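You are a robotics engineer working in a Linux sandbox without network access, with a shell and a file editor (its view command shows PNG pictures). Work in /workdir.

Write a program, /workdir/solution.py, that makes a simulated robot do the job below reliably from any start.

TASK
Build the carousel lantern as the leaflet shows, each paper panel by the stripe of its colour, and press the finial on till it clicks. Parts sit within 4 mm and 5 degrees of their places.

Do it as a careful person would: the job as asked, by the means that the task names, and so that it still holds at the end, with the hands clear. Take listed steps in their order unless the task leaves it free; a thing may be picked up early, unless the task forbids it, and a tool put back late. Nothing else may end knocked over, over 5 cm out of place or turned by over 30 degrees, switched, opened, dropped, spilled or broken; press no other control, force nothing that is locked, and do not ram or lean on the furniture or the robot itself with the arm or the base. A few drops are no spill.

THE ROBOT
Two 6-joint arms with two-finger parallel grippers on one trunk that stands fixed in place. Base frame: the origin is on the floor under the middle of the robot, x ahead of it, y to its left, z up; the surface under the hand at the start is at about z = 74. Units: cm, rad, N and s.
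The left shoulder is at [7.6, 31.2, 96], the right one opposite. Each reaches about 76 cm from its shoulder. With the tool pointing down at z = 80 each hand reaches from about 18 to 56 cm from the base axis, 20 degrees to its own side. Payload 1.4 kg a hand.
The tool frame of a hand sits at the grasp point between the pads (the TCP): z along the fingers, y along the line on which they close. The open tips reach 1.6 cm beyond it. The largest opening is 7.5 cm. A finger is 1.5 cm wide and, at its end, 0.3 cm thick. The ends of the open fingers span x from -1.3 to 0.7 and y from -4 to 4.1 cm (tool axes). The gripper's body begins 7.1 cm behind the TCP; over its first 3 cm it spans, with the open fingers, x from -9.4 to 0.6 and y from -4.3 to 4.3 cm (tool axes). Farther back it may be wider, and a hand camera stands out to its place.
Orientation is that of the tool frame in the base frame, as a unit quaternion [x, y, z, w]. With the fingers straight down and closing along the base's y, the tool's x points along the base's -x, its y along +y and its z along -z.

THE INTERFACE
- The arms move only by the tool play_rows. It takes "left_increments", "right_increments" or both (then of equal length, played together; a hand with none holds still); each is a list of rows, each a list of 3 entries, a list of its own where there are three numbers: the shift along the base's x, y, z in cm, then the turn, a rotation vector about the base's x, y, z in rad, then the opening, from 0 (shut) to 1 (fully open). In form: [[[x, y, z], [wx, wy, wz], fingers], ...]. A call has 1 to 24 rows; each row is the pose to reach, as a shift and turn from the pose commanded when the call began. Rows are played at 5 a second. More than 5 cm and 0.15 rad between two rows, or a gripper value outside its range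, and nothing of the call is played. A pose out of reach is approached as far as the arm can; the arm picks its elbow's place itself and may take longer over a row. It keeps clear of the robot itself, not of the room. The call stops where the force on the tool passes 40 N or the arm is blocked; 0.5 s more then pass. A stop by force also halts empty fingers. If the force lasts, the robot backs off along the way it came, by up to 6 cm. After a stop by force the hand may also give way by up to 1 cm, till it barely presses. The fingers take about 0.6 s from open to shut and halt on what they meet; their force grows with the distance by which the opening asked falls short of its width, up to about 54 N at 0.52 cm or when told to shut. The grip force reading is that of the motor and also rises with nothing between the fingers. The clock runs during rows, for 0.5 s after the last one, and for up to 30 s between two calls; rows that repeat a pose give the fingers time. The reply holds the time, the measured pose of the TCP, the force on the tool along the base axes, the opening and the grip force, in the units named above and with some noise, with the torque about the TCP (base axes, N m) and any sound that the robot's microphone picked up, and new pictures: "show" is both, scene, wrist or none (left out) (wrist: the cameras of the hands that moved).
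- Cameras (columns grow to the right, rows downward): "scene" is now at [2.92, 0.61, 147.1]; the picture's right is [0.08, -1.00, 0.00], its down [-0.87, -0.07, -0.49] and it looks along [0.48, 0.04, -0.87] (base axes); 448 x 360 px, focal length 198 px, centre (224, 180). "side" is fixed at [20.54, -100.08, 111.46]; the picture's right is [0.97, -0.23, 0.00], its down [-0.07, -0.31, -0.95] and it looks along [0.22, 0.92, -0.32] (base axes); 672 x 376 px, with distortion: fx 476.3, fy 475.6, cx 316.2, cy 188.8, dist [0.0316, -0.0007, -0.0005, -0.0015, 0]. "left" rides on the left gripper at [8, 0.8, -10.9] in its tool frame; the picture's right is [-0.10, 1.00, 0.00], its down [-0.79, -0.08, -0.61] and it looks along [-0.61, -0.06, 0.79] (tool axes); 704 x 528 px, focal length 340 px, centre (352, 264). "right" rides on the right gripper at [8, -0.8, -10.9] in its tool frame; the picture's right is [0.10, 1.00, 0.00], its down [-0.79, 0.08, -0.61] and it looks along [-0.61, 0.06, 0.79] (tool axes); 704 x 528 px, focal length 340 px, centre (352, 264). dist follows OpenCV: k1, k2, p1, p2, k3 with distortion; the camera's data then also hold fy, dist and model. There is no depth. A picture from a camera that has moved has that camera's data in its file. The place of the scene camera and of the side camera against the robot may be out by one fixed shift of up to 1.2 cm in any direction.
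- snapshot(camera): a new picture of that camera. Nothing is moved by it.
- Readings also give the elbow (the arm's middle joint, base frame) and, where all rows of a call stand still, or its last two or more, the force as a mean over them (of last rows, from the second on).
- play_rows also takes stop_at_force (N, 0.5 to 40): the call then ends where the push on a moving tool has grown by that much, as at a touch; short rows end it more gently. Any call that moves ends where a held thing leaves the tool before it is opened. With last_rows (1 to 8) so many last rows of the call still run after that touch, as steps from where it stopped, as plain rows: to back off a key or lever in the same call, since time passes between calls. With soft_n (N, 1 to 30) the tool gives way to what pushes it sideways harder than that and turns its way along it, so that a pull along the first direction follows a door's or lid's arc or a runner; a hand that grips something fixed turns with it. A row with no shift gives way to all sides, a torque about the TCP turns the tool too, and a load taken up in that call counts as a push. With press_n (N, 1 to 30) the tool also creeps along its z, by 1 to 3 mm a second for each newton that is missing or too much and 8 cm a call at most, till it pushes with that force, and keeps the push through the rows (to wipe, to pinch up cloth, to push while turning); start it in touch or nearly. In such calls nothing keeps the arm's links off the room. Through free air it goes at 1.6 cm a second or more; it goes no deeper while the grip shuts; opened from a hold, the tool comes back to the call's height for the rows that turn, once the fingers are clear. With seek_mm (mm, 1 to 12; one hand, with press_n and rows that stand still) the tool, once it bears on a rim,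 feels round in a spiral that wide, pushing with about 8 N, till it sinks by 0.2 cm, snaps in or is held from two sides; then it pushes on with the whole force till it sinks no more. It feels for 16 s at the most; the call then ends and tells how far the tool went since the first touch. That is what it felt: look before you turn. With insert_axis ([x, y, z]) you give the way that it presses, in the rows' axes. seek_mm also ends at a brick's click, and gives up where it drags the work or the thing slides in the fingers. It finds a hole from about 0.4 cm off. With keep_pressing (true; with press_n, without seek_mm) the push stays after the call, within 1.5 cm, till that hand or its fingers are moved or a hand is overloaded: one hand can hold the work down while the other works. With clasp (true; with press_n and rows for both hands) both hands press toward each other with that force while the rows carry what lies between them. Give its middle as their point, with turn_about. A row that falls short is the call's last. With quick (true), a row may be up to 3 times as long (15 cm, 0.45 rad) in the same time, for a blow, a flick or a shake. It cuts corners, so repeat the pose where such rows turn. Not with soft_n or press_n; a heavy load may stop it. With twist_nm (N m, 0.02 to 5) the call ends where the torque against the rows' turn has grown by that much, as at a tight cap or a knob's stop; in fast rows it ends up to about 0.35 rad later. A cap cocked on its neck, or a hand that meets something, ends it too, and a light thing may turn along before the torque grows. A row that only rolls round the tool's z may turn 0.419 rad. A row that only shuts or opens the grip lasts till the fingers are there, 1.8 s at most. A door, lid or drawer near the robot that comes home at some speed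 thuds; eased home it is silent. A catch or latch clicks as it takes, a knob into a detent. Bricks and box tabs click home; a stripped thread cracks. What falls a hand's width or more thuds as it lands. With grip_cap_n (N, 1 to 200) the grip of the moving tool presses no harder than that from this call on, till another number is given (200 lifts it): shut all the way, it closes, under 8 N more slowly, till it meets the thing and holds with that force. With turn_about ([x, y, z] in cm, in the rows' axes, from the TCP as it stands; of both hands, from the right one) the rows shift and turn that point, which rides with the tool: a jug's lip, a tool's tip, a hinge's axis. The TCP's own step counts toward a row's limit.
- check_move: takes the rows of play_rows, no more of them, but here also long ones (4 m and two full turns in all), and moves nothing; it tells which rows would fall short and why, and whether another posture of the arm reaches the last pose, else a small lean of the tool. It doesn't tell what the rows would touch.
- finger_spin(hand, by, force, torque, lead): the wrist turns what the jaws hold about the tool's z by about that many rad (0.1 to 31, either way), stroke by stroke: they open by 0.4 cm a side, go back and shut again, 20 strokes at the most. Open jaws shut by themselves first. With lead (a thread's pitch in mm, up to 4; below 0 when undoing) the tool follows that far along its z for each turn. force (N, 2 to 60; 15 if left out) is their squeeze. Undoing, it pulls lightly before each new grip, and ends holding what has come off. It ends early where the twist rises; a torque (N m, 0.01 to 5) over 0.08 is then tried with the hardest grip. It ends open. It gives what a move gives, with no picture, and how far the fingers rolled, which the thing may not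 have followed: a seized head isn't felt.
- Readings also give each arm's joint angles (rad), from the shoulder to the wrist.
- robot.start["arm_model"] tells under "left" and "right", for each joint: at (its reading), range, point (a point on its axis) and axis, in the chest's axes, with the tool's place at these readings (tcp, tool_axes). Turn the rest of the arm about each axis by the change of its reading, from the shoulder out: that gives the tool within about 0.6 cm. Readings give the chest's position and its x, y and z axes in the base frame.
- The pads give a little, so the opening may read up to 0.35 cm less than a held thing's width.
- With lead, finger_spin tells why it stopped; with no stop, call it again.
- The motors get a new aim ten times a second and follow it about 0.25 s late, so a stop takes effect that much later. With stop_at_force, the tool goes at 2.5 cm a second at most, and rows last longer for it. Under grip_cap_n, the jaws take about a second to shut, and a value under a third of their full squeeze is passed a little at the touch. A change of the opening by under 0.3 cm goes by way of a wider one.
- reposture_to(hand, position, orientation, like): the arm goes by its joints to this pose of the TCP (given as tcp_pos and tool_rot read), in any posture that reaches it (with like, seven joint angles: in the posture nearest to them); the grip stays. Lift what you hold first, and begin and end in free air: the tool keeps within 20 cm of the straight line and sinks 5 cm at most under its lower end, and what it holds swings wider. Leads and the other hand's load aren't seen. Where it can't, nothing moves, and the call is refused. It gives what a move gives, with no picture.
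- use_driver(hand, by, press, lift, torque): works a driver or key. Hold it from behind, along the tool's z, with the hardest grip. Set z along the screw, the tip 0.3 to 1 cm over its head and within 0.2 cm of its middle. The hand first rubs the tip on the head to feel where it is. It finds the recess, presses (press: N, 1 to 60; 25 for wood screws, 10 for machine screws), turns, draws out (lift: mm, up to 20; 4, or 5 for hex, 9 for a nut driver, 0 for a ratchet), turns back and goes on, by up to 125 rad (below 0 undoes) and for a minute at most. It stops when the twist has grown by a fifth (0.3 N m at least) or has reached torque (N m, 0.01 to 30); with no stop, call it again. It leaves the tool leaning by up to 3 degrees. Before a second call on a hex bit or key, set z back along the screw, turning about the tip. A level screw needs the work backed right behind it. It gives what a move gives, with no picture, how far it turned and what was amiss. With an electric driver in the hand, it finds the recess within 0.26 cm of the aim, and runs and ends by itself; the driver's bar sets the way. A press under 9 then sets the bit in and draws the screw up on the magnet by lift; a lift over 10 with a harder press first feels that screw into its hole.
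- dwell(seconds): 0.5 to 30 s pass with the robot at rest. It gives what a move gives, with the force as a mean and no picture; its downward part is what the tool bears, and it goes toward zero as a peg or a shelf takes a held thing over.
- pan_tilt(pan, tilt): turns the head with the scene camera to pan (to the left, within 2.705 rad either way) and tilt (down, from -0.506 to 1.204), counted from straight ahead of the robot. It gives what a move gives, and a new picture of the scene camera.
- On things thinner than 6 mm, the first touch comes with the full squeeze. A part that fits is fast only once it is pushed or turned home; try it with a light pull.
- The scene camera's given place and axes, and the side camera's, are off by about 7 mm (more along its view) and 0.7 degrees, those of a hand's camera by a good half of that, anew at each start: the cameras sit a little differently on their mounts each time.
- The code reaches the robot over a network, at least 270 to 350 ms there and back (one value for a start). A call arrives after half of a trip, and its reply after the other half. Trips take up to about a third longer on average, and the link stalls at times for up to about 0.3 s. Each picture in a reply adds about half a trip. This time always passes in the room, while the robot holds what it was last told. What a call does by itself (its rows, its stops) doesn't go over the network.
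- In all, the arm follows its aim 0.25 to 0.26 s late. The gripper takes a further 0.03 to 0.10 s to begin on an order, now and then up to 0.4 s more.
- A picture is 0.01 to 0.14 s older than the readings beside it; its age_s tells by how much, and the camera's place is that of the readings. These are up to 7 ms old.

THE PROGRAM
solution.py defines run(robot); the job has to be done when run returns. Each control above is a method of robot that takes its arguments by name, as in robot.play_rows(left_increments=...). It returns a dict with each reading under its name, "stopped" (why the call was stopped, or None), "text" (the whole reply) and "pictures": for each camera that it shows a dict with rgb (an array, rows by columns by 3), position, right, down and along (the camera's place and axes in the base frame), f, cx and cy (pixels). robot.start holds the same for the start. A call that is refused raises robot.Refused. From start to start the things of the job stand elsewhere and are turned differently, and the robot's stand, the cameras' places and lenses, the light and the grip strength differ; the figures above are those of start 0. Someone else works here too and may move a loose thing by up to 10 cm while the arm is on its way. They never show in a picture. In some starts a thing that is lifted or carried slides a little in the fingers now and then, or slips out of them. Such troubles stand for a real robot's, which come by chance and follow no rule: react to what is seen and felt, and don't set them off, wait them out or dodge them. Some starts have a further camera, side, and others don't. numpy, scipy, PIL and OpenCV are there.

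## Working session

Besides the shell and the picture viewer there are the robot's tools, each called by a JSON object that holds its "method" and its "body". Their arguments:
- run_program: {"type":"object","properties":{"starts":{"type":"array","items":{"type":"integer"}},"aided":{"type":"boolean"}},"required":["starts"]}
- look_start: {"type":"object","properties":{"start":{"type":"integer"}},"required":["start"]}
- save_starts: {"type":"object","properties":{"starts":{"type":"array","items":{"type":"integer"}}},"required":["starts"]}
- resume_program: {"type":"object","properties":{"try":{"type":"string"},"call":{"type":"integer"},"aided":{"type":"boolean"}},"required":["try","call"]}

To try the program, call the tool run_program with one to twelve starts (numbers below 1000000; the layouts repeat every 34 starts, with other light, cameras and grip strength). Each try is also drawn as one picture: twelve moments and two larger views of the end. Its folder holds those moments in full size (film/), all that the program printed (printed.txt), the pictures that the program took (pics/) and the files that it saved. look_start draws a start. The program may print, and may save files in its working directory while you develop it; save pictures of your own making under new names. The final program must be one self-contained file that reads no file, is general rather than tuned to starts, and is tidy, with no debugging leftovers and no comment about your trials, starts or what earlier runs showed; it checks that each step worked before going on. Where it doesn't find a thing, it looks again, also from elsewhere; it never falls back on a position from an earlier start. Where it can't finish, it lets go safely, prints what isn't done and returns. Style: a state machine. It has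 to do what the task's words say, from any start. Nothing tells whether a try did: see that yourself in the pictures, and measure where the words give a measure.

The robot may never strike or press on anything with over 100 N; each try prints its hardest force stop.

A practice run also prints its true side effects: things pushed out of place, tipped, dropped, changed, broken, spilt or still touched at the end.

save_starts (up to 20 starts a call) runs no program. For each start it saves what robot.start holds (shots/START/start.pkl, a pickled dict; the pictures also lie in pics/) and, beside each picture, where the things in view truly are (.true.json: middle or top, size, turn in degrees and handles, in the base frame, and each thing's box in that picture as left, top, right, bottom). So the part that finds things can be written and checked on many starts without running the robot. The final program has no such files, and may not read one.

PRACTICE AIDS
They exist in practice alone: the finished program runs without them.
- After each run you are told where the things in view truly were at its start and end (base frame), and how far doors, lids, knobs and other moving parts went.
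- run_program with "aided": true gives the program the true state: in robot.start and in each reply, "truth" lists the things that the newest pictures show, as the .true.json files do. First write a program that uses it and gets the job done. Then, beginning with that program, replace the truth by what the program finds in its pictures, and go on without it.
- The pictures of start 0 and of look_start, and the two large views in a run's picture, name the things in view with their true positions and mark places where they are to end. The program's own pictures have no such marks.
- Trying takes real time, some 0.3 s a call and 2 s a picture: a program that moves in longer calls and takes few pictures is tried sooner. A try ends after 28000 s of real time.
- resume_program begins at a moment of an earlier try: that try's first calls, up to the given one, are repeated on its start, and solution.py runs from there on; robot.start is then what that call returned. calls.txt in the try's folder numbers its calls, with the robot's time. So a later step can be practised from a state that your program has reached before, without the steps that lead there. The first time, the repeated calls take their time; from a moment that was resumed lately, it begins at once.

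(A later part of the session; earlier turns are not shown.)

```bash
cd /workdir; cat src/job.py; cat src/choice.py
```

```text
# ---------------------------------------------------------------- the job, as a state machine

State = enum.Enum("State", "SURVEY CHOOSE FIND MAKE_WAY TAKE PASS_ON BRING FIT SEAT CLICK RELEASE CHECK "
                           "DRAW_NEAR TIDY INSPECT RECOVER SET_DOWN GIVE_UP PARK DONE")
PATIENCE = 7.0      # the setbacks allowed for one part
TRIES = 6           # the tries at a hole before the part is lifted and viewed anew


class Job:
    """Each state is a method that does one step, checks it, and gives the next state."""

    def __init__(self, robot):
        self.rig = Rig(robot)
        self.kit = Kit(self.rig)
        self.hands = Hands(self.kit)
        self.search = Search(self.hands)
        self.part, self.sought, self.plan = None, None, None
        self.arms, self.goal, self.tries = [], None, 0
        self.is_surveyed, self.searched = False, set()
        self.setbacks = collections.Counter()
        self.trouble = None

    def run(self):
        state = State.SURVEY
        while state is not State.DONE:
            log('==', state.name, self.part and self.part.name, 'cpu', _time.process_time())  #D
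            try:
                state = getattr(self, state.name.lower())()
            except Exception as trouble:
                log('TROUBLE', repr(trouble) if isinstance(trouble, Trouble) else _tb.format_exc())  #D
                state = self.after_trouble(state, trouble)
        self.report()

    def after_trouble(self, state, trouble):
        if state in (State.GIVE_UP, State.PARK):
            return State.PARK if state is State.GIVE_UP else State.DONE
        self.trouble = trouble
        self.setbacks[self.part] += 0.4 if isinstance(trouble, Changed) else 1.0
        return State.RECOVER if self.setbacks[self.part] < PATIENCE else State.GIVE_UP

    def holder(self):
        return next((arm for arm in self.rig.arms if arm.held is not None), None)

    def report(self):
        left = [part.name for part in self.kit.to_do()]
        if left:
            print("Not done: %s (%s)." % (", ".join(left), self.trouble))
        else:
            print("The lantern is built and the finial has clicked.")
        if self.rack_is_off():
            print("Not done: the rack is not back in its place.")

    def rack_is_off(self):
        rack = self.kit.rack
        return rack.is_known() and distance(rack.slid @ rack.pose(), rack.pose()) > 2.5

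    # ---- getting ready

    def survey(self):
        if not self.search.overview():
            raise Trouble("the base or the rack is not found")
        self.search.calibrate()
        if not self.search.read_rack():
            self.search.find(self.kit.rack)
            raise Trouble("the rack is not seen clearly")
        self.is_surveyed = True
        return State.CHOOSE

    def choose(self):
        """Picks the next part, the hand for it and the grip."""
        kit = self.kit
        parts = kit.next_parts()
        if not parts:
            return State.TIDY
        if self.part not in parts:
            self.part = parts[0]
        missing = [thing for thing in kit.loose() if isinstance(thing, Part) and not thing.is_known()
                   and thing not in self.searched]
        missing += [thing for thing in (kit.base, kit.rack) if thing.is_missed]
        missing += [part for part in parts if part in kit.loose() and (part.is_missed or not part.is_sure())]
        if missing:
            self.sought = missing[0]
            return State.FIND
        parts = sorted(parts, key=lambda part: (part is not self.part or not self.setbacks[part], part.pose()[0, 3]))
        for part in parts:
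            cost, *plan = Placing(part, part.next_places()).best_pick()
            log('pick', part.name, cost, plan and plan[0].hand)  #D
            if cost < math.inf:
                self.part, self.plan = part, plan
                return State.TAKE
        self.part = parts[0]
        return State.MAKE_WAY

    def find(self):
        self.searched.add(self.sought)
        if not self.search.find(self.sought) and (self.sought in self.kit.next_parts() or self.sought.is_missed):
            self.setbacks[self.part] += 2.0
            raise Trouble("the %s is not found" % self.sought.name)
        return State.CHOOSE

    def make_way(self):
        """No hand can do the part as things stand: the rack or the base is slid a little."""
        kit, part = self.kit, self.part
        if Placing(part, part.next_places()).least_cost() == math.inf:
            carrier, goal = kit.base, best_slide(kit.base, lambda: hardest_placing(kit), 5.0)
        else:
            carrier, goal = kit.rack, best_slide(kit.rack, lambda: Placing(part, part.next_places()).best_pick()[0], 8.0)
        if goal is None:
            part.is_missed = True
            raise Trouble("no hand can bring the %s to its place" % part.name)
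        self.setbacks[part] += 0.4
        self.hands.drag(carrier, goal)
        return State.CHOOSE if self.setbacks[part] < PATIENCE else State.GIVE_UP

    def draw_near(self):
        """With the spindle as a handle, draws the base to where all the rest can be placed."""
        goal = best_slide(self.kit.base, lambda: hardest_placing(self.kit), 5.0)
        if goal is not None:
            self.hands.drag(self.kit.base, goal)
        return State.CHOOSE

    # ---- one part

    def take(self):
        arm, hold = self.plan
        self.hands.take(arm, self.part, hold)
        return State.BRING

    def bring(self):
        arm, part = self.holder(), self.part
        placing, hold = Placing(part, part.next_places()), inv(part.local)
        cost, goal = placing.direct(arm, hold)
        if cost == math.inf:
            cost, goal = placing.direct(arm, hold, lenient=True)
        way = placing.best_way([(0.0, arm, hold)], (cost,))
        log('way', cost, way[0], len(way))  #D
        if len(way) > 1:
            self.plan = way[3:]
            return State.PASS_ON
        if cost == math.inf:
            return State.SET_DOWN
        self.arms, self.goal = self.hands.bring(arm, goal, min(self.setbacks[part], 2.0))
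        self.tries, self.rig.has_clicked = 0, False
        return State.FIT

    def pass_on(self):
        self.setbacks[self.part] += 0.3
        self.hands.pass_on(self.holder(), *self.plan)
        return State.BRING if self.setbacks[self.part] < PATIENCE else State.GIVE_UP

    def fit(self):
        """One try at getting the part's tips into their place."""
        arm, part = self.arms[0], self.part
        way = part.ways_in[self.tries % len(part.ways_in)]
        if way == "lean" and self.hands.can_lean(arm, self.goal):
            self.goal = self.hands.lean_in(self.arms, self.goal)
        else:
            offset = 0.1 * (self.tries > 1) * rot_z(RANDOM.uniform(0.0, 2 * math.pi))[0]
            self.goal = self.hands.lower_in(self.arms, self.goal, "stir" if way == "lean" else way, offset)
        log('>> FIT', way, part.name, show(inv(self.goal @ pose(part.entry * UP) @ part.mouth) @ part.pose() @ part.mouth), np.array(part.over(self.goal)))  #D
        if part.is_in(self.goal) or self.rig.has_clicked:
            return State.SEAT
        self.tries += 1
        if self.tries == TRIES:
            raise Trouble("the %s does not go into its place" % part.name)
        self.hands.lift_out(arm, self.goal, 1.2)
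        return State.FIT

    def seat(self):
        """Lowers the part to the bottom of its place, a few centimetres at a time."""
        arm, part = self.arms[0], self.part
        height = part.over(self.goal)[1]
        aim = height - 3.2 if height > 4.0 else -0.2
        self.hands.carry(arm, [shifted(self.goal, aim * UP)], 0.5 if height > 4.0 else 0.3)
        self.goal = self.hands.measure(self.arms, self.goal)
        if aim < 0.0 and part.over(self.goal)[1] > 0.25 and part is not self.kit.finial:
            arm.press(part.local, 3.0)
            self.goal = self.hands.measure(self.arms, self.goal)
        aside, now = part.over(self.goal)
        log('>> SEAT', part.name, show(inv(self.goal) @ part.pose()), aside, now, np.array(arm.reply[arm.hand + '_contact_force']))  #D
        if part is self.kit.finial:
            return State.CLICK
        if aside > 0.6 or now > (height - 1.0 if aim > 0.0 else 0.45):
            raise Trouble("the %s sticks on its way down" % part.name)
        return State.SEAT if aim > 0.0 else State.RELEASE

    def click(self):
        for force in (4.0, 8.0, 12.0, 17.0):
            if not self.rig.has_clicked:
                self.arms[0].press(self.part.local, force)
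        if not self.rig.has_clicked:
            raise Trouble("the finial does not click")
        return State.RELEASE

    def release(self):
        self.hands.let_go(self.arms[0], self.kit.base)
        return State.CHECK

    def check(self):
        """Sees whether the part stays in its place with the hand away."""
        part = self.part
        found = [self.hands.look(arm, *part.bearers(), part)[part] for arm in self.arms]
        for azimuth in (-0.7, 0.7):
            if not (any(found) and part.is_right()):
                found.append(self.search.close_look(part, part.middle(), azimuth)[1])
        log('>> CHECK', part.name, found, show(inv(part.nearest_place(part.pose())) @ part.pose()))  #D
        if not self.rig.has_clicked and not (any(found) and part.is_right()):
            part.is_missed = not any(found)
            raise Trouble("the %s does not sit right" % part.name)
        self.kit.fix(part)
        return State.DRAW_NEAR if part is self.kit.spindle else State.CHOOSE

    # ---- the end

    def tidy(self):
        """Slides the rack back, if it was drawn far."""
        rack, self.part = self.kit.rack, None
        if not self.rack_is_off():
            return State.INSPECT
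        if not self.search.find(rack):
            raise Trouble("the rack is not found")
        goals = [between(rack.pose(), inv(rack.slid) @ rack.pose(), share) for share in (1.0, 0.85, 0.7, 0.55)]
        goal = next((T for T in goals if can_slide(rack, T) and best_handle(rack, T)[0] < math.inf), None)
        if goal is None:
            return State.INSPECT
        self.setbacks[None] += 1.0
        self.hands.drag(rack, goal)
        return State.TIDY if self.setbacks[None] < PATIENCE else State.INSPECT

    def inspect(self):
        """A last look at the whole lantern, from both sides."""
        kit = self.kit
        for arm in self.rig.arms:
            wish = liking(-0.8 * SIDE[arm.hand], 60 * DEGREE)
            picture, _ = self.search.view(arm, around(kit.base.pose()[:3, 3] + 10 * UP, 8.0), 34.0, wish, kit.base)
            for part in kit.panels + [kit.frame, kit.finial] if picture is not None else ():
                picture.locate(part)
            self.hands.rest(arm)
        for part in kit.panels + [kit.frame, kit.finial]:
            log('>> END', part.name, show(inv(part.nearest_place(part.pose())) @ part.pose()))  #D
            if not part.is_right():
                part.is_placed, self.trouble = False, "it has shifted since it was placed"
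        return State.PARK

    def recover(self):
        for arm in self.rig.arms:
            self.hands.come_clear(arm)
        if not self.is_surveyed:
            return State.SURVEY
        return State.CHOOSE if self.holder() is None else State.BRING

    def set_down(self):
        """The part is of no use in this grip: it is laid down, to be taken anew."""
        self.setbacks[self.part] += 1.0
        self.hands.set_down(self.holder())
        return State.CHOOSE if self.setbacks[self.part] < PATIENCE else State.GIVE_UP

    def give_up(self):
        for arm in self.rig.arms:
            with contextlib.suppress(Trouble):
                self.hands.come_clear(arm)
            if arm.held is not None:
                self.hands.set_down(arm)
        if self.is_surveyed and self.part is not None and self.part not in (self.kit.spindle, self.kit.frame): log('SKIP', self.part.name); [s.remove(self.part) for s in self.kit.steps if self.part in s and s.__class__ is list]; self.part = None; return State.CHOOSE  #D
        return State.PARK

    def park(self):
        for arm in self.rig.arms:
            self.hands.rest(arm)
        return State.DONE


def run(robot):
    robot = instrument(robot)  #D
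    Job(robot).run()


# ---------------------------------------------------------------- choosing hands and grips

HOVER = 1.8
NOBODY = np.zeros((0, 4))
PASSING = 7.0      # the cost of passing a part from hand to hand
MEETING = np.array([36.0, 0.0, 102.0])


def effort(room, *tools, lenient=False):
    """A cost for having the tool at all these poses; infinite where it cannot be."""
    joints = [room.arm.joints_for(T) for T in tools]
    cost = max(strain(room.arm, q, 0.025 if lenient else 0.055) for q in joints)
    for q in joints if cost < math.inf else ():
        gap = room.gap(q)
        if gap < (-0.15 if lenient else 0.05):
            return math.inf
        cost += 1.5 * max(0.0, 0.8 - gap)
    return cost


def picks(part):
    """The ways in which the part can be taken, the best first: cost, arm, hold and grip.

    A hold is the tool's pose in the part's frame.
    """
    found = []
    for arm in part.kit.rig.arms:
        room = Room(arm, part.width + part.spare, ignore=[part], partner=NOBODY)
        for grip, turn in itertools.product(part.grips, part.turns):
            tool = part.pose() @ turn @ grip.pose
            if arm.margin(arm.joints_for(tool)) > 0.0:
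                cost = effort(room, tool, backed_off(tool), shifted(tool, part.rise() * UP))
                cost += sum(4.0 for bad in part.bad_holds if distance(bad, tool) < 2.0 and angle(bad, tool) < 0.35)
                if cost < math.inf:
                    found.append((cost + grip.cost, arm, turn @ grip.pose, grip))
    return sorted(found, key=lambda option: option[0])


class Placing:
    """The ways in which the hands can get a part to one of some places."""

    def __init__(self, part, places):
        self.part, self.places, self.rig = part, places, part.kit.rig
        self.rooms = {arm: Room(arm, part.width + part.spare / 2, ignore=[part], partner=NOBODY) for arm in self.rig.arms}
        self.hands = {arm: arm.hand_balls(part.width + part.spare) for arm in self.rig.arms}
        self.by_grip = {}

    def direct(self, arm, hold, lenient=False):
        """The least cost of placing the part with this hold, and the part's pose then."""
        options = []
        for goal in (place @ turn for place in self.places for turn in self.part.turns):
            tool = goal @ hold
            above = shifted(tool, (self.part.entry + HOVER) * UP)
            options.append((effort(self.rooms[arm], tool, backed_off(tool, 2.5), above, lenient=lenient), goal))
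        return cheapest(options)

    def cost(self, arm, grip):
        if (arm, grip) not in self.by_grip:
            self.by_grip[arm, grip] = self.direct(arm, self.part.squared(grip.pose))[0]
        return self.by_grip[arm, grip]

    def least_cost(self, enough=2.5):
        """The cost of placing the part in the best grip for that, or in one that is good enough."""
        least = math.inf
        for grip, arm in itertools.product(sorted(self.part.grips, key=lambda grip: grip.cost), self.rig.arms):
            if least > enough:
                least = min(least, self.cost(arm, grip))
        return least

    def passing(self, starts, limit=math.inf):
        """The best way on from one of these (cost, arm, hold) by the other hand.

        Gives the cost, that arm and hold, the other hand's hold and the part's pose when it is passed.
        """
        part, best, tried = self.part, (limit,), 0
        if min((start[0] for start in starts), default=math.inf) + PASSING >= limit:
            return (math.inf,)
        pairs = [(cost + PASSING + grip.cost + self.cost(self.rig.other(arm), grip), arm, hold, turn @ grip.pose)
                 for cost, arm, hold in starts for grip in part.grips for turn in part.turns[::1 + part.sides // 12]]
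        for cost, arm, hold, new_hold in sorted(pairs, key=lambda pair: pair[0])[:4000]:
            if cost + 1.0 >= best[0] or tried > 40:
                break
            if self.has_room(arm, hold, new_hold):
                price, *meeting = self.meeting(arm, hold, new_hold)
                best, tried = cheapest([best, (cost + price, arm, hold, new_hold, *meeting)]), tried + 1
        return best if len(best) > 1 else (math.inf,)

    def passing_twice(self, starts):
        """The same, where the part has to come back to the first hand in a new hold."""
        new_holds = [turn @ grip.pose for grip in self.part.grips for turn in self.part.turns[::1 + self.part.sides // 6]]
        for cost, arm, hold in starts[:8] if self.least_cost() < math.inf else ():
            middles = [(cost + PASSING, self.rig.other(arm), new) for new in new_holds if self.has_room(arm, hold, new)]
            for _ in range(4):
                best = self.passing(middles)
                if best[0] == math.inf:
                    break
                price, *meeting = self.meeting(arm, hold, best[2])
                if price < math.inf:
                    return best[0] + price, arm, hold, best[2], *meeting
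                middles = [middle for middle in middles if middle[2] is not best[2]]
        return (math.inf,)

    def has_room(self, giver, hold, new_hold):
        """Whether both hands can have hold of the part at once, and each can back off."""
        return all(balls_gap(moved_balls(backed_off(hold, one), self.hands[giver]),
                             moved_balls(backed_off(new_hold, two), self.hands[self.rig.other(giver)])) > 1.5
                   for one, two in ((0.0, 0.0), (0.0, BACK_OFF), (BACK_OFF, 0.0)))

    def meeting(self, giver, hold, new_hold):
        """The best pose of the part for the other hand to take it in: cost and pose."""
        taker, part = self.rig.other(giver), self.part
        easy = [down(-0.9 * SIDE[arm.hand], 0.8) @ T[:3, :3].T for arm, T in ((giver, hold), (taker, new_hold))]
        mean = Rotation.from_matrix(easy).mean().as_matrix()
        options = []
        for scatter in RANDOM.normal(size=(300, 6)).clip(-2, 2) * [4.0, 4.0, 3.0, 0.5, 0.5, 0.5]:
            T = pose(MEETING + scatter[:3], rot(scatter[3:]) @ mean) @ pose(-(hold[:3, 3] + new_hold[:3, 3]) / 2)
            cost = strain(giver, giver.joints_for(T @ hold)) + 0.6 * tilt_of(T)
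            if cost < math.inf:
                options.append((cost + strain(taker, taker.joints_for(T @ new_hold)), T))
        for cost, T in sorted(options, key=lambda option: option[0])[:25]:
            for arm, mine, theirs in ((giver, hold, new_hold), (taker, new_hold, hold)):
                if cost < math.inf:
                    waiting = self.rig.other(arm)
                    partner = waiting.balls(waiting.joints_for(T @ theirs), waiting.hand_balls(part.width))
                    room = Room(arm, part.width + part.spare, ignore=[part], partner=partner)
                    cost += effort(room, T @ mine, backed_off(T @ mine))
            if cost < math.inf and self.rooms[giver].solids.gap(moved_balls(T, part.balls)) > 2.0:
                return cost, T
        return (math.inf,)

    def best_way(self, starts, direct):
        best = cheapest([direct, self.passing(starts, direct[0])])
        return best if best[0] < math.inf else self.passing_twice(starts)

    def best_pick(self):
        """The best way to begin: cost, arm and hold."""
        starts = picks(self.part)
        direct = cheapest([(cost + self.cost(arm, grip), arm, hold) for cost, arm, hold, grip in starts])
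        return self.best_way([start[:3] for start in starts[:60]], direct)[:3]


# ---------------------------------------------------------------- choosing how to slide the rack or the base

SLIDES = sorted(((x, y, 0.0) for x in np.arange(-12.0, 3.0, 2.0) for y in np.arange(-10.0, 11.0, 2.5) if x or y),
                key=np.linalg.norm)


def can_slide(carrier, goal):
    """Whether the carrier gets to this pose over the table without running into anything."""
    kit = carrier.kit
    others, table = kit.beside(carrier), Solids([(b.shape, b.pose()) for b in (kit.table, kit.trunk) if b.is_known()])
    least = min(others.gap(carrier.all_balls(carrier.pose())) - 0.05, 1.0)
    for share in np.linspace(0.0, 1.0, int(distance(carrier.pose(), goal)) + 2)[1:]:
        balls = carrier.all_balls(between(carrier.pose(), goal, share))
        if others.gap(balls) < least or table.gap(balls + [0, 0, 1.5, 0]) < 1.0:
            return False
    return bool(kit.on_the_table(balls[:, :3]).mean() > 0.9)


def best_handle(carrier, goal):
    """The best way to drag the carrier to this pose by something that sits in it: cost, arm, handle and hold."""
    options = []
    for handle in (member for member, _ in carrier.family() if member.is_snug and member.parent is carrier):
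        for cost, arm, hold, _ in picks(handle)[:40]:
            for share in (0.5, 1.0, 1.15):
                with supposing(carrier, between(carrier.pose(), goal, share)):
                    room, tool = Room(arm, handle.width + handle.spare, ignore=[handle], partner=NOBODY), handle.pose() @ hold
                    cost += effort(room, tool, backed_off(tool)) / 3
            options.append((cost + 0.5 * (tool[2, 3] - TABLE_Z), arm, handle, hold))
    return cheapest(options)


def best_slide(carrier, hardship, enough):
    """Where to slide the carrier so that the hardship (a cost) is least; None if it is best left where it is."""
    options = [(hardship(), None)]
    for shift in SLIDES if options[0][0] > enough else ():
        price, goal = 1.0 + 0.5 * np.linalg.norm(shift), shifted(carrier.pose(), shift)
        if price + enough / 2 > cheapest(options)[0]:
            break
        if can_slide(carrier, goal):
            with supposing(carrier, goal):
                cost = price + hardship()
            log('  slide', carrier.name, np.array(shift), cost)  #D
            if cost < cheapest(options)[0] and best_handle(carrier, goal)[0] < math.inf:
                options.append((cost, goal))
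    return cheapest(options)[1]


def hardest_placing(kit):
    """The cost of the hardest of all placings that are yet to come."""
    worst = 0.0
    with contextlib.ExitStack() as built:
        for part in kit.to_do():
            place = part.next_places()[0]
            if worst < math.inf:
                worst = max(worst, Placing(part, [place]).least_cost())
            built.enter_context(supposing(part, place, True))
    return worst
```

```bash
cd /workdir; cat src/parts.py
```

```text
# ---------------------------------------------------------------- the parts, and how they may be held

UNNOTICED = np.array([0.08, 0.08, 0.08, 0.008, 0.008, 0.008])      # how far anything may have shifted unseen
SLIDE = np.array([0.1, 0.03, 0.1, 0.006, 0.04, 0.006])             # how a part shifts between the pads (tool axes)
SNUG = np.array([0.03, 0.03, 0.01, 0.003, 0.003, 0.02])            # the play of a tenon in its hole
ON_EDGE = (0.4, 0.22)                                              # how a part on uneven ground is raised and tilted


@contextlib.contextmanager
def supposing(thing, T, is_placed=False):
    """For a while the thing counts as standing at this pose."""
    before = thing.parent, thing.local, thing.is_placed
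    thing.parent, thing.local, thing.is_placed = None, T, is_placed
    try:
        yield
    finally:
        thing.parent, thing.local, thing.is_placed = before


def resting(height, count=1, span=2 * math.pi, lean=0.0):
    """A way to rest on a level surface: with the origin this high, leaning so far, and turned in equal steps."""
    yaws = (np.arange(count) - (count - 1) / 2) * span / count
    return [np.array([pose(height * UP, rot_z(yaw) @ rot_y(lean)) for yaw in yaws])]


class Thing(Body):
    """Something on the table. It is searched for in steps of `step`; its height and tilt vary by `wobble`."""

    proof = GOOD_FIT            # how well its outline has to fit where it is first found
    headings, rolls = 1, 1      # the ways to lie that look alike
    is_small = False            # it is easily mistaken, so it has to be found from near by and from two sides

    def __init__(self, kit, name, shape, rests, step, wobble=(0.003, 1e-4)):
        super().__init__(kit.world, name, shape)
        self.kit, self.rests, self.step, self.wobble = kit, rests, step, wobble
        self.balls = shape_balls(shape)
        self.is_stowed = False      # it stands in a hole or a slot, and moves only with its parent
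        self.is_missed = False      # it has to be looked for before it is used
        self.is_placed, self.last_seen = False, None
        self.hint = None            # the cost and the direction of a first view that a second one has to bear out
        self.slid = HERE            # how far the robot has slid it

    def all_balls(self, T):
        """Balls that fill the thing and its riders when it has this pose."""
        return np.vstack([moved_balls(T @ local, member.balls) for member, local in self.family()])

    def forget(self):
        """It is not where it was thought to be."""
        self.last_seen = self.pose()[:3, 3]
        self.parent, self.local, self.hint, self.is_stowed, self.is_snug = None, None, None, False, False

    def middle(self, T=None):
        return apply(self.pose() if T is None else T, self.balls[:, :3].mean(0))

    def lookalikes(self, T):
        """The poses that colours alone do not tell from this one."""
        if tilt_of(T) < 1.0:
            return [T]
        middle = pose(self.middle(T))
        return [middle @ pose(turn=rot_z(2 * math.pi * k / self.headings)) @ inv(middle) @ T @ pose(turn=rot_z(n * QUARTER))
                for k in range(self.headings) for n in range(self.rolls)]

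    def merit(self, sighting):
        """More than 0 where a sighting shows this thing."""
        return sighting.found - self.proof if sighting.found > self.proof and sighting.colour() > 0.25 else 0.0

    def on_the_level(self, shift, turn, wobble):
        """The covariance of a move over the surface that the thing stands on."""
        return self.spread((shift, shift, wobble[0], wobble[1], wobble[1], turn), pose(self.pose()[:3, 3]))

    def leeway(self):
        """Covariances of how it may have moved since it was last seen: as a rule, and at worst."""
        return self.on_the_level(0.08, 0.008, (0.003, 1e-4)), self.on_the_level(1.2, 0.1, self.wobble)

    def is_sure(self):
        base = self.kit.base
        return (self.is_known() and base.is_known() and self.hint is None
                and np.trace(self.world.doubt(base, self)[:3, :3]) < 0.45 ** 2)


class Grip:
    """A tool pose in a part's frame that puts the pads, this far beyond the TCP, on a point."""

    def __init__(self, point, yaw, pitch, depth, cost=0.0, roll=0):
        R = down(yaw * DEGREE, pitch * DEGREE, roll * DEGREE)
        self.pose, self.cost = pose(np.array(point, float) - depth * R[:, 2], R), cost + abs(roll) / 6


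class Part(Thing):
    """A piece of the lantern. Its `tips` go `entry` deep into its place; it is lifted by `lift` to come free."""

    sides, width, spare, force = 24, 1.0, 2.4, 54
    lift, entry, tips = 2.0, 1.0, [(0.0, 0.0, 0.0)]
    aim = (0.08, 0.08, 0.2, 0.03, 0.03, 0.3)      # how well it is lined up over its place
    ways_in = ("plain", "stir")
    fits_snugly, has_flanks = False, True

    def __init__(self, kit, name, shape, rests, step=0.8, wobble=(0.03, 0.005)):
        super().__init__(kit, name, shape, rests, step, wobble)
        self.turns = [pose(turn=rot_z(2 * math.pi * k / self.sides)) for k in range(self.sides)]
        self.mouth = pose(np.mean(self.tips, 0))
        self.home, self.bad_holds = None, []
        body = Solids([(shape, HERE)])
        hand = kit.rig.arms[0].hand_balls(self.width + self.spare)
        self.grips = [g for g in self.ways_to_hold() if body.gap(moved_balls(g.pose, hand)) > 0.25]

    def ways_to_hold(self):
        raise NotImplementedError

    def places(self):
        """The poses in which the part may end."""
        raise NotImplementedError

    def next_places(self):
        return self.places()

    def bearers(self):
        """The things to be measured when the part goes to its place."""
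        return [self.kit.base]

    def rise(self):
        """How far it has to be lifted to come free."""
        return max(self.lift, self.entry + 1.0) if self.parent is self.kit.base else self.lift

    def squared(self, hold):
        """What becomes of a hold when the pads have centred the part and turned it square to themselves."""
        across = hold[:3, 1] * [1.0, 1.0, 0.0]
        across = unit(across if self.sides > 4 else across * (np.abs(across) == np.abs(across).max()))
        R, pads = rot(np.cross(hold[:3, 1], across)) @ hold[:3, :3], apply(hold, UP)
        return pose(pads - (pads @ across) * across - R[:, 2], R)

    def come_square(self, arm):
        """Takes in that the part lies flat between the pads of the hand that holds it."""
        hold = self.squared(inv(self.local))
        pads = pose(apply(hold, UP), np.array([np.cross(hold[:3, 1], UP), hold[:3, 1], UP]).T)
        A = adjoint(inv(pads))
        firmness = np.square([0.0, 1 / 0.06, 0.0, self.has_flanks / 0.012, 0.0, (self.sides <= 4) / 0.012])
        self.world.measure(arm, self, inv(hold), (A.T * firmness) @ A, np.zeros(6))

    def nearest_place(self, goal):
        """The end pose, as now known, that is most like this one."""
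        place = min(self.places(), key=lambda T: distance(T, goal))
        if self.sides > 4:
            return place @ pose(turn=rot_z(yaw_of(inv(place) @ goal)))
        return min((place @ turn for turn in self.turns), key=lambda T: angle(T, goal))

    def is_like(self, T):
        """Whether it has about this pose."""
        return (np.linalg.norm(self.middle(T) - self.middle()) < 2.0
                and min(angle(T @ turn, self.pose()) for turn in self.turns) < 0.45)

    def over(self, goal):
        """How far the tips are from where they belong: the most that one is off to the side, and too high."""
        miss = apply(inv(goal) @ self.pose(), self.tips) - self.tips
        return float(np.hypot(miss[:, 0], miss[:, 1]).max()), float(miss[:, 2].max())

    def is_in(self, goal):
        aside, height = self.over(goal)
        return aside < 0.35 and height < self.entry - 0.27

    def is_right(self):
        """Whether it sits in its place, with a margin to what is asked."""
        goal = self.nearest_place(self.pose())
        return (max(distance(goal, self.pose()), np.linalg.norm(self.middle(goal) - self.middle())) < 0.33
                and angle(goal, self.pose()) < 4.5 * DEGREE)

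    def leeway(self):
        unnoticed = self.spread(UNNOTICED)
        if isinstance(self.parent, Arm):
            slide = self.spread(SLIDE, self.parent.tool)
            return slide + 0.1 * unnoticed, 30 * slide
        if self.is_stowed:
            return (0.1 * unnoticed, 0 * unnoticed) if self.is_snug else (unnoticed, 9 * unnoticed)
        return unnoticed, self.on_the_level(1.0, 0.1, ON_EDGE)


class Light(Part):
    sides, width, spare, force, entry = 36, 3.6, 2.0, 30, WELL_DEPTH
    proof, is_small = 0.76, True
    aim = (0.08, 0.08, 0.2, 0.04, 0.04, 0.3)

    def ways_to_hold(self):
        return [Grip((0, 0, 1.25 + 0.004 * abs(pitch)), 0, pitch, 1.2, abs(pitch - 20) / 20, roll)
                for pitch in (-30, -15, 0, 15, 28, 38, 46) for roll in (0, -9, 9, -17, 17)]

    def places(self):
        wells = [self.kit.base.pose() @ pose((0, y, -WELL_DEPTH)) for y in (-WELL, WELL)]
        taken = [light.pose() for light in self.kit.lights if light.is_placed and light is not self]
        return [well for well in wells if all(distance(well, T) > 2.5 for T in taken)]


class Spindle(Part):
    width, lift, entry, tips = 1.6, TENON + 1.0, TENON, [(0.0, 0.0, -TENON)]
    ways_in, fits_snugly = ("stir",), True
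    headings, is_small = 2, True

    def ways_to_hold(self):
        return [Grip((0, 0, 1.9), 0, pitch, 0.6, abs(pitch - 28) / 20) for pitch in (-30, -15, 15, 28, 38, 46, 78)]

    def places(self):
        return [self.kit.base.pose()]


class Carousel(Part):
    width, lift, entry, tips = 1.4, 4.5, 1.5, [(0.0, 0.0, -1.5)]

    def ways_to_hold(self):
        return [Grip((0, 0, 1.3), 0, pitch, 0.9, abs(pitch - 15) / 20) for pitch in (0, 15, 28, 38, 46)]

    def places(self):
        return [pose(apply(self.kit.spindle.pose(), SPINDLE_HEIGHT * UP), self.kit.base.pose()[:3, :3])]

    def bearers(self):
        return [self.kit.base, self.kit.spindle]


class Post(Part):
    sides, width, spare, lift, entry, tips = 1, 1.8, 2.0, TENON + 1.0, TENON, [(0.0, 0.0, -TENON)]
    aim = (0.08, 0.08, 0.2, 0.03, 0.03, 0.025)
    ways_in, fits_snugly = ("stir", "stir", "lean"), True
    headings, rolls, is_small = 2, 4, True

    def ways_to_hold(self):
        return [Grip((0, 0, z), yaw, pitch, 0.3, z / 5 + abs(pitch - 28) / 25) for yaw in (0, 90, 180, 270)
                for z in (4, 6.5, 9, 11.5) for pitch in (-70, -55, -40, -20, 0, 15, 28, 40, 52, 65, 78)]

    def places(self):
        sockets = [self.kit.base.pose() @ pose(turn=rot_z(k * QUARTER)) @ pose((-SOCKET, SOCKET, 0)) for k in range(4)]
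        taken = [post.pose() for post in self.kit.posts if post.is_placed and post is not self]
        return [socket for socket in sockets if all(distance(socket, T) > 2.5 for T in taken)]

    def next_places(self):
        """The socket that is hardest to get at from the rack's side, while few posts are in the way."""
        side = math.copysign(0.5, self.kit.rack.pose()[1, 3])
        return [max(self.places(), key=lambda T: T[0, 3] - side * T[1, 3])]


class Panel(Part):
    sides, width, spare, lift, entry = 2, 0.35, 2.4, 3.6, POST_HEIGHT
    tips = [(0.0, -PANEL_HALF, 0.0), (0.0, PANEL_HALF, 0.0)]
    aim = (0.06, 0.08, 0.2, 0.015, 0.03, 0.008)
    ways_in = ("plain", "rock", "plain", "stir")

    def __init__(self, kit, colour):
        super().__init__(kit, colour + " panel", panel_shape(colour), resting(0.17, 24, lean=QUARTER), 1.2)
        self.colour = colour

    def ways_to_hold(self):
        return [Grip((0, y, PANEL_HEIGHT - 0.7), 90, pitch, 0.8, abs(y) / 4 + abs(pitch - 15) / 40)
                for y in (-4.5, -2.2, 0, 2.2, 4.5) for pitch in (-45, -30, -15, 0, 15, 30, 45, 55, 65, 75)]

    def places(self):
        return [self.kit.base.pose() @ pose(turn=rot_z(STRIPES.index(self.colour) * QUARTER)) @ pose((SOCKET, 0, 0))]


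class Frame(Part):
    sides, width, spare, lift, entry = 4, 1.8, 2.4, 2.5, 1.3
    tips = [(x, y, 0.0) for x in (-SOCKET, SOCKET) for y in (-SOCKET, SOCKET)]
    aim = (0.1, 0.1, 0.2, 0.015, 0.015, 0.01)

    def ways_to_hold(self):
        return [Grip((x, 0, 0.62 + 0.003 * pitch), 0, pitch, 1.25, abs(pitch - 10) / 20)
                for x in (-3.1, 2.4) for pitch in (0, 12, 24, 36)]

    def places(self):
        return [self.kit.base.pose() @ pose((0, 0, POST_HEIGHT))]


class Finial(Part):
    width, spare, entry, has_flanks = 2.8, 2.0, 1.0, False
    headings, is_small = 12, True

    def merit(self, sighting):
        return sighting.found and 0.5 * (sighting.found + sighting.outline.stands_out() - 1.05)

    def ways_to_hold(self):
        return [Grip((0, 0, 2.05), 0, pitch, 0.8, abs(pitch - 10) / 20) for pitch in range(-105, 121, 15)]

    def places(self):
        return [self.kit.frame.pose() @ pose((0, 0, FRAME_THICKNESS))]

    def bearers(self):
        return [self.kit.base, self.kit.frame]


class Bar(Part):
    """The rack's bar, which holds the posts and serves as a handle."""

    sides, width, spare, lift = 2, 3.2, 2.0, 0.0

    def ways_to_hold(self):
        return [Grip((x, 0, 1.35), 0, pitch, 0.9, abs(pitch - 20) / 20)
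                for x in (-9.5, -5.8, 0, 5.8, 9.5) for pitch in (0, 15, 28, 40)]


class Kit:
    """All things on the table, and the search for them in a picture."""

    def __init__(self, rig):
        self.rig, self.world = rig, rig.world
        self.trunk = Body(self.world, "trunk", trunk_shape())
        self.world.put(self.trunk, HERE, np.zeros(6))
        self.table = Thing(self, "table", table_shape(), resting(0.0, 5, 0.25), 2.0)
        self.table.proof = FAIR_FIT
        self.leaflet = Thing(self, "leaflet", leaflet_shape(), resting(0.0, 9, 0.9, 0.49), 2.0, (0.3, 0.02))
        self.base = Thing(self, "base", base_shape(), resting(BASE_TOP - TABLE_Z, 36), 1.5)
        self.rack = Thing(self, "rack", rack_shape(), resting(BOARD_TOP - TABLE_Z, 36), 1.5)
        self.tray = Thing(self, "tray", tray_shape(), resting(BOARD_TOP - TABLE_Z, 9, 1.2), 1.5)
        self.lights = [Light(self, "tea light %d" % k, light_shape(), resting(0.0)) for k in (1, 2)]
        self.spindle = Spindle(self, "spindle", spindle_shape(), resting(0.8, 24, lean=QUARTER))
        self.carousel = Carousel(self, "carousel", carousel_shape(), resting(5.8) + resting(3.6), 1.0, (0.7, 0.06))
        self.posts = [Post(self, "post %d" % k, post_shape(), resting(0.9, 36, lean=QUARTER)) for k in (1, 2, 3, 4)]
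        self.panels = [Panel(self, colour) for colour in RACK_ORDER]
        self.frame = Frame(self, "top frame", frame_shape(), resting(0.9, 12, QUARTER), 1.0, (0.4, 0.05))
        self.finial = Finial(self, "finial", finial_shape(), resting(0.0) + resting(1.4, 8, lean=QUARTER))
        self.steps = [self.lights, [self.spindle], [self.carousel], self.posts, self.panels, [self.frame], [self.finial]]
        self.steps = [list(s) for s in self.steps]  #D
        self.parts = [part for step in self.steps for part in step]

        self.stow(Bar(self, "rack's bar", bar_shape(), []), self.rack, pose((0, BAR_Y, 0)), 0.1 * SNUG)
        self.stow(self.spindle, self.rack, pose((*SPINDLE_AT, TENON + 0.05)), 1.3 * SNUG)
        for post, x in zip(self.posts, RACK_SLOTS):
            self.stow(post, self.rack, pose((x, BAR_Y, TENON + 0.05)), 1.3 * SNUG)
        self.stow_panels()

    def stow(self, part, parent, local, sigma, is_snug=True):
        self.world.put(part, local, sigma, parent)
        part.is_stowed, part.is_snug = True, is_snug

    def stow_panels(self):
        for panel, x in zip(self.panels, RACK_SLOTS):
            self.stow(panel, self.rack, pose((x, PANEL_Y, 0)), (0.08, 0.12, 0.02, 0.002, 0.03, 0.01), False)

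    def sort_panels(self, picture):
        """Tells by their colours which panel stands in which slot of the rack."""
        slots = np.array([inv(picture.camera.pose()) @ panel.pose() for panel in self.panels])
        scores = {panel: picture.colour_score(panel.shape.spots[panel.shape.spots[:, 2] > 10], slots, 1.0)
                  for panel in self.panels}
        self.panels[:] = max(itertools.permutations(self.panels),
                             key=lambda order: sum(scores[panel][k] for k, panel in enumerate(order)))
        log('  order', [p.colour for p in self.panels], np.array([scores[p] for p in self.panels]))  #D
        self.stow_panels()

    def fix(self, part):
        """The part is in its place for good."""
        if part.fits_snugly:
            self.stow(part, self.base, inv(self.base.pose()) @ part.nearest_place(part.pose()), SNUG)
        part.is_placed = part.is_stowed = True

    def to_do(self):
        return [part for part in self.parts if not part.is_placed]

    def next_parts(self):
        """What is left of the first step that is not done."""
        steps = [[part for part in step if not part.is_placed] for step in self.steps]
        return next((step for step in steps if step), [])

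    def loose(self):
        """What stands about by itself, the big things first."""
        parts = [part for part in self.parts if not part.is_stowed and not isinstance(part.parent, Arm)]
        return [self.base, self.rack, self.tray] + parts

    def loose_near(self, point):
        return [thing for thing in self.loose() if thing.is_known()
                and balls_gap(moved_balls(thing.pose(), thing.balls), np.array([[*point[:2], TABLE_Z, 0.0]])) < 13.0]

    def on_the_table(self, points):
        if not self.table.is_known():
            return np.ones(len(points), bool)
        return (np.abs(apply(inv(self.table.pose()), points)[:, :2]) < TABLE_HALF).all(1)

    def grid(self, step, centre=None):
        """Points of the table within the robot's view, or near a point."""
        low, high = ((17, -75), (85, 62)) if centre is None else (centre[:2] - 13, centre[:2] + 13)
        points = np.mgrid[low[0]:high[0]:step, low[1]:high[1]:step, TABLE_Z:TABLE_Z + 1].reshape(3, -1).T
        return points[self.on_the_table(points)]

    def carriers(self, thing, points):
        """For points of the table: the height of the surface that this thing would find there, and whose it is."""
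        heights, owners = np.full(len(points), TABLE_Z), np.full(len(points), None)
        boards = [(self.tray, BOARD_HALF), (self.rack, BOARD_HALF)]
        for carrier, half in boards + [(self.base, BASE_HALF)] * (thing.last_seen is not None):
            if isinstance(thing, Part) and carrier.is_known():
                on = (np.abs(apply(inv(carrier.pose()), points)[:, :2]) < half).all(1)
                heights[on], owners[on] = carrier.pose()[2, 3], carrier
        return heights, owners

    def resting_poses(self, thing, rest, points):
        """The poses in which a thing rests in this way at these points of the table."""
        points = np.column_stack([points[:, :2], self.carriers(thing, points)[0]])
        poses = np.tile(rest, (len(points), 1, 1))
        poses[:, :3, 3] += np.repeat(points, len(rest), 0)
        return poses

    def beside(self, thing):
        """The solids of all else that stands on the table."""
        return Solids([(b.shape, b.pose()) for b in self.world.things()
                       if not b.rides_on(thing) and b not in (self.table, self.trunk)])

    def free_spots(self, thing, step):
        """Points a little over the table and what lies on it, where there is room for a thing."""
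        points, others = self.grid(step), self.beside(thing)
        points[:, 2] = self.carriers(thing, points)[0] + 1.7
        return points[[others.gap(np.array([[*point, 0.0]])) > 1.0 for point in points]]

    def guesses(self, picture, thing, centre=None):
        """The likeliest poses of a thing by the colours in a picture, where no other thing stands; the best first."""
        others, points, found = self.beside(thing), self.grid(thing.step, centre), []

        def is_possible(T):
            balls = moved_balls(T, thing.balls)
            return not isinstance(thing, Part) or (others.gap(balls) > -0.9 and picture.frames(balls[:, :3]).all())

        for rest in thing.rests:
            some = picture.likeliest(thing, self.resting_poses(thing, rest, points), thing.step, is_possible)
            log('    guess', thing.name, [(round(s, 2), *T[:2, 3].round().tolist()) for s, T in some])  #D
            found += [(score, T) for score, T in some if score > 0.7 * some[0][0]]
        return [T for _, T in sorted(found, key=lambda guess: -guess[0])]

    def best_sighting(self, picture, thing, centre):
        """The best of all guesses by its outline: cost, pose, sighting and what the thing stands on."""
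        options = []
        guesses = [T for T in self.guesses(picture, thing, centre) if picture.overlooks(T[:3, 3]) or not thing.is_small]
        for T in itertools.chain(*map(thing.lookalikes, guesses)):
            heights, owners = self.carriers(thing, around(thing.middle(T), 1.7))
            wobble = np.maximum(thing.wobble, ON_EDGE) if np.ptp(heights) > 0.1 else thing.wobble
            with supposing(thing, T):
                sighting = Sighting(picture, thing, thing.on_the_level(thing.step, 0.12, wobble))
                merit = thing.merit(sighting)
            if merit > 0.0:
                log('      try', T[:3, 3], np.degrees(tilt_of(T)), sighting.found, merit)  #D
                options.append((0.06 * tilt_of(T) - merit, T, sighting, owners[-1]))
        return cheapest(options)

    def discover(self, picture, thing, centre=None):
        """Searches a picture for a thing and measures it; the world stays as it is if the thing is not found."""
        cost, *found = self.best_sighting(picture, thing, centre)
        if not found:
            return False
        (T, sighting, owner), hint = found, thing.hint
        before, ray = hint and thing.pose(), unit(T[:3, 3] - picture.camera.pose()[:3, 3])
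        if hint and cost > hint[0] and distance(before, T) > 6.0:
            return False
        self.world.put(thing, T, np.zeros(6))
        sighting.take_in(True)
        if owner in (self.rack, self.base):
            self.world.attach(thing, owner)
        if not (hint and thing.is_like(before)):
            thing.hint = (cost, ray) if thing.is_small else None
        elif ray @ hint[1] < 0.9:
            thing.hint = None
        log('    FOUND', thing.name, sighting.found, cost, thing.hint is None, show(thing.pose()))  #D
        return True

    def spot(self, picture, thing):
        """Measures a thing where it is thought to be or, if it is loose and not there, nearby."""
        if not thing.is_known():
            return self.discover(picture, thing)
        if thing.hint and self.discover(picture, thing):
            return True
        found = picture.locate(thing)
        if found is False and thing in self.loose() and not thing.hint:
            return self.discover(picture, thing, thing.pose()[:3, 3])
        return found
```

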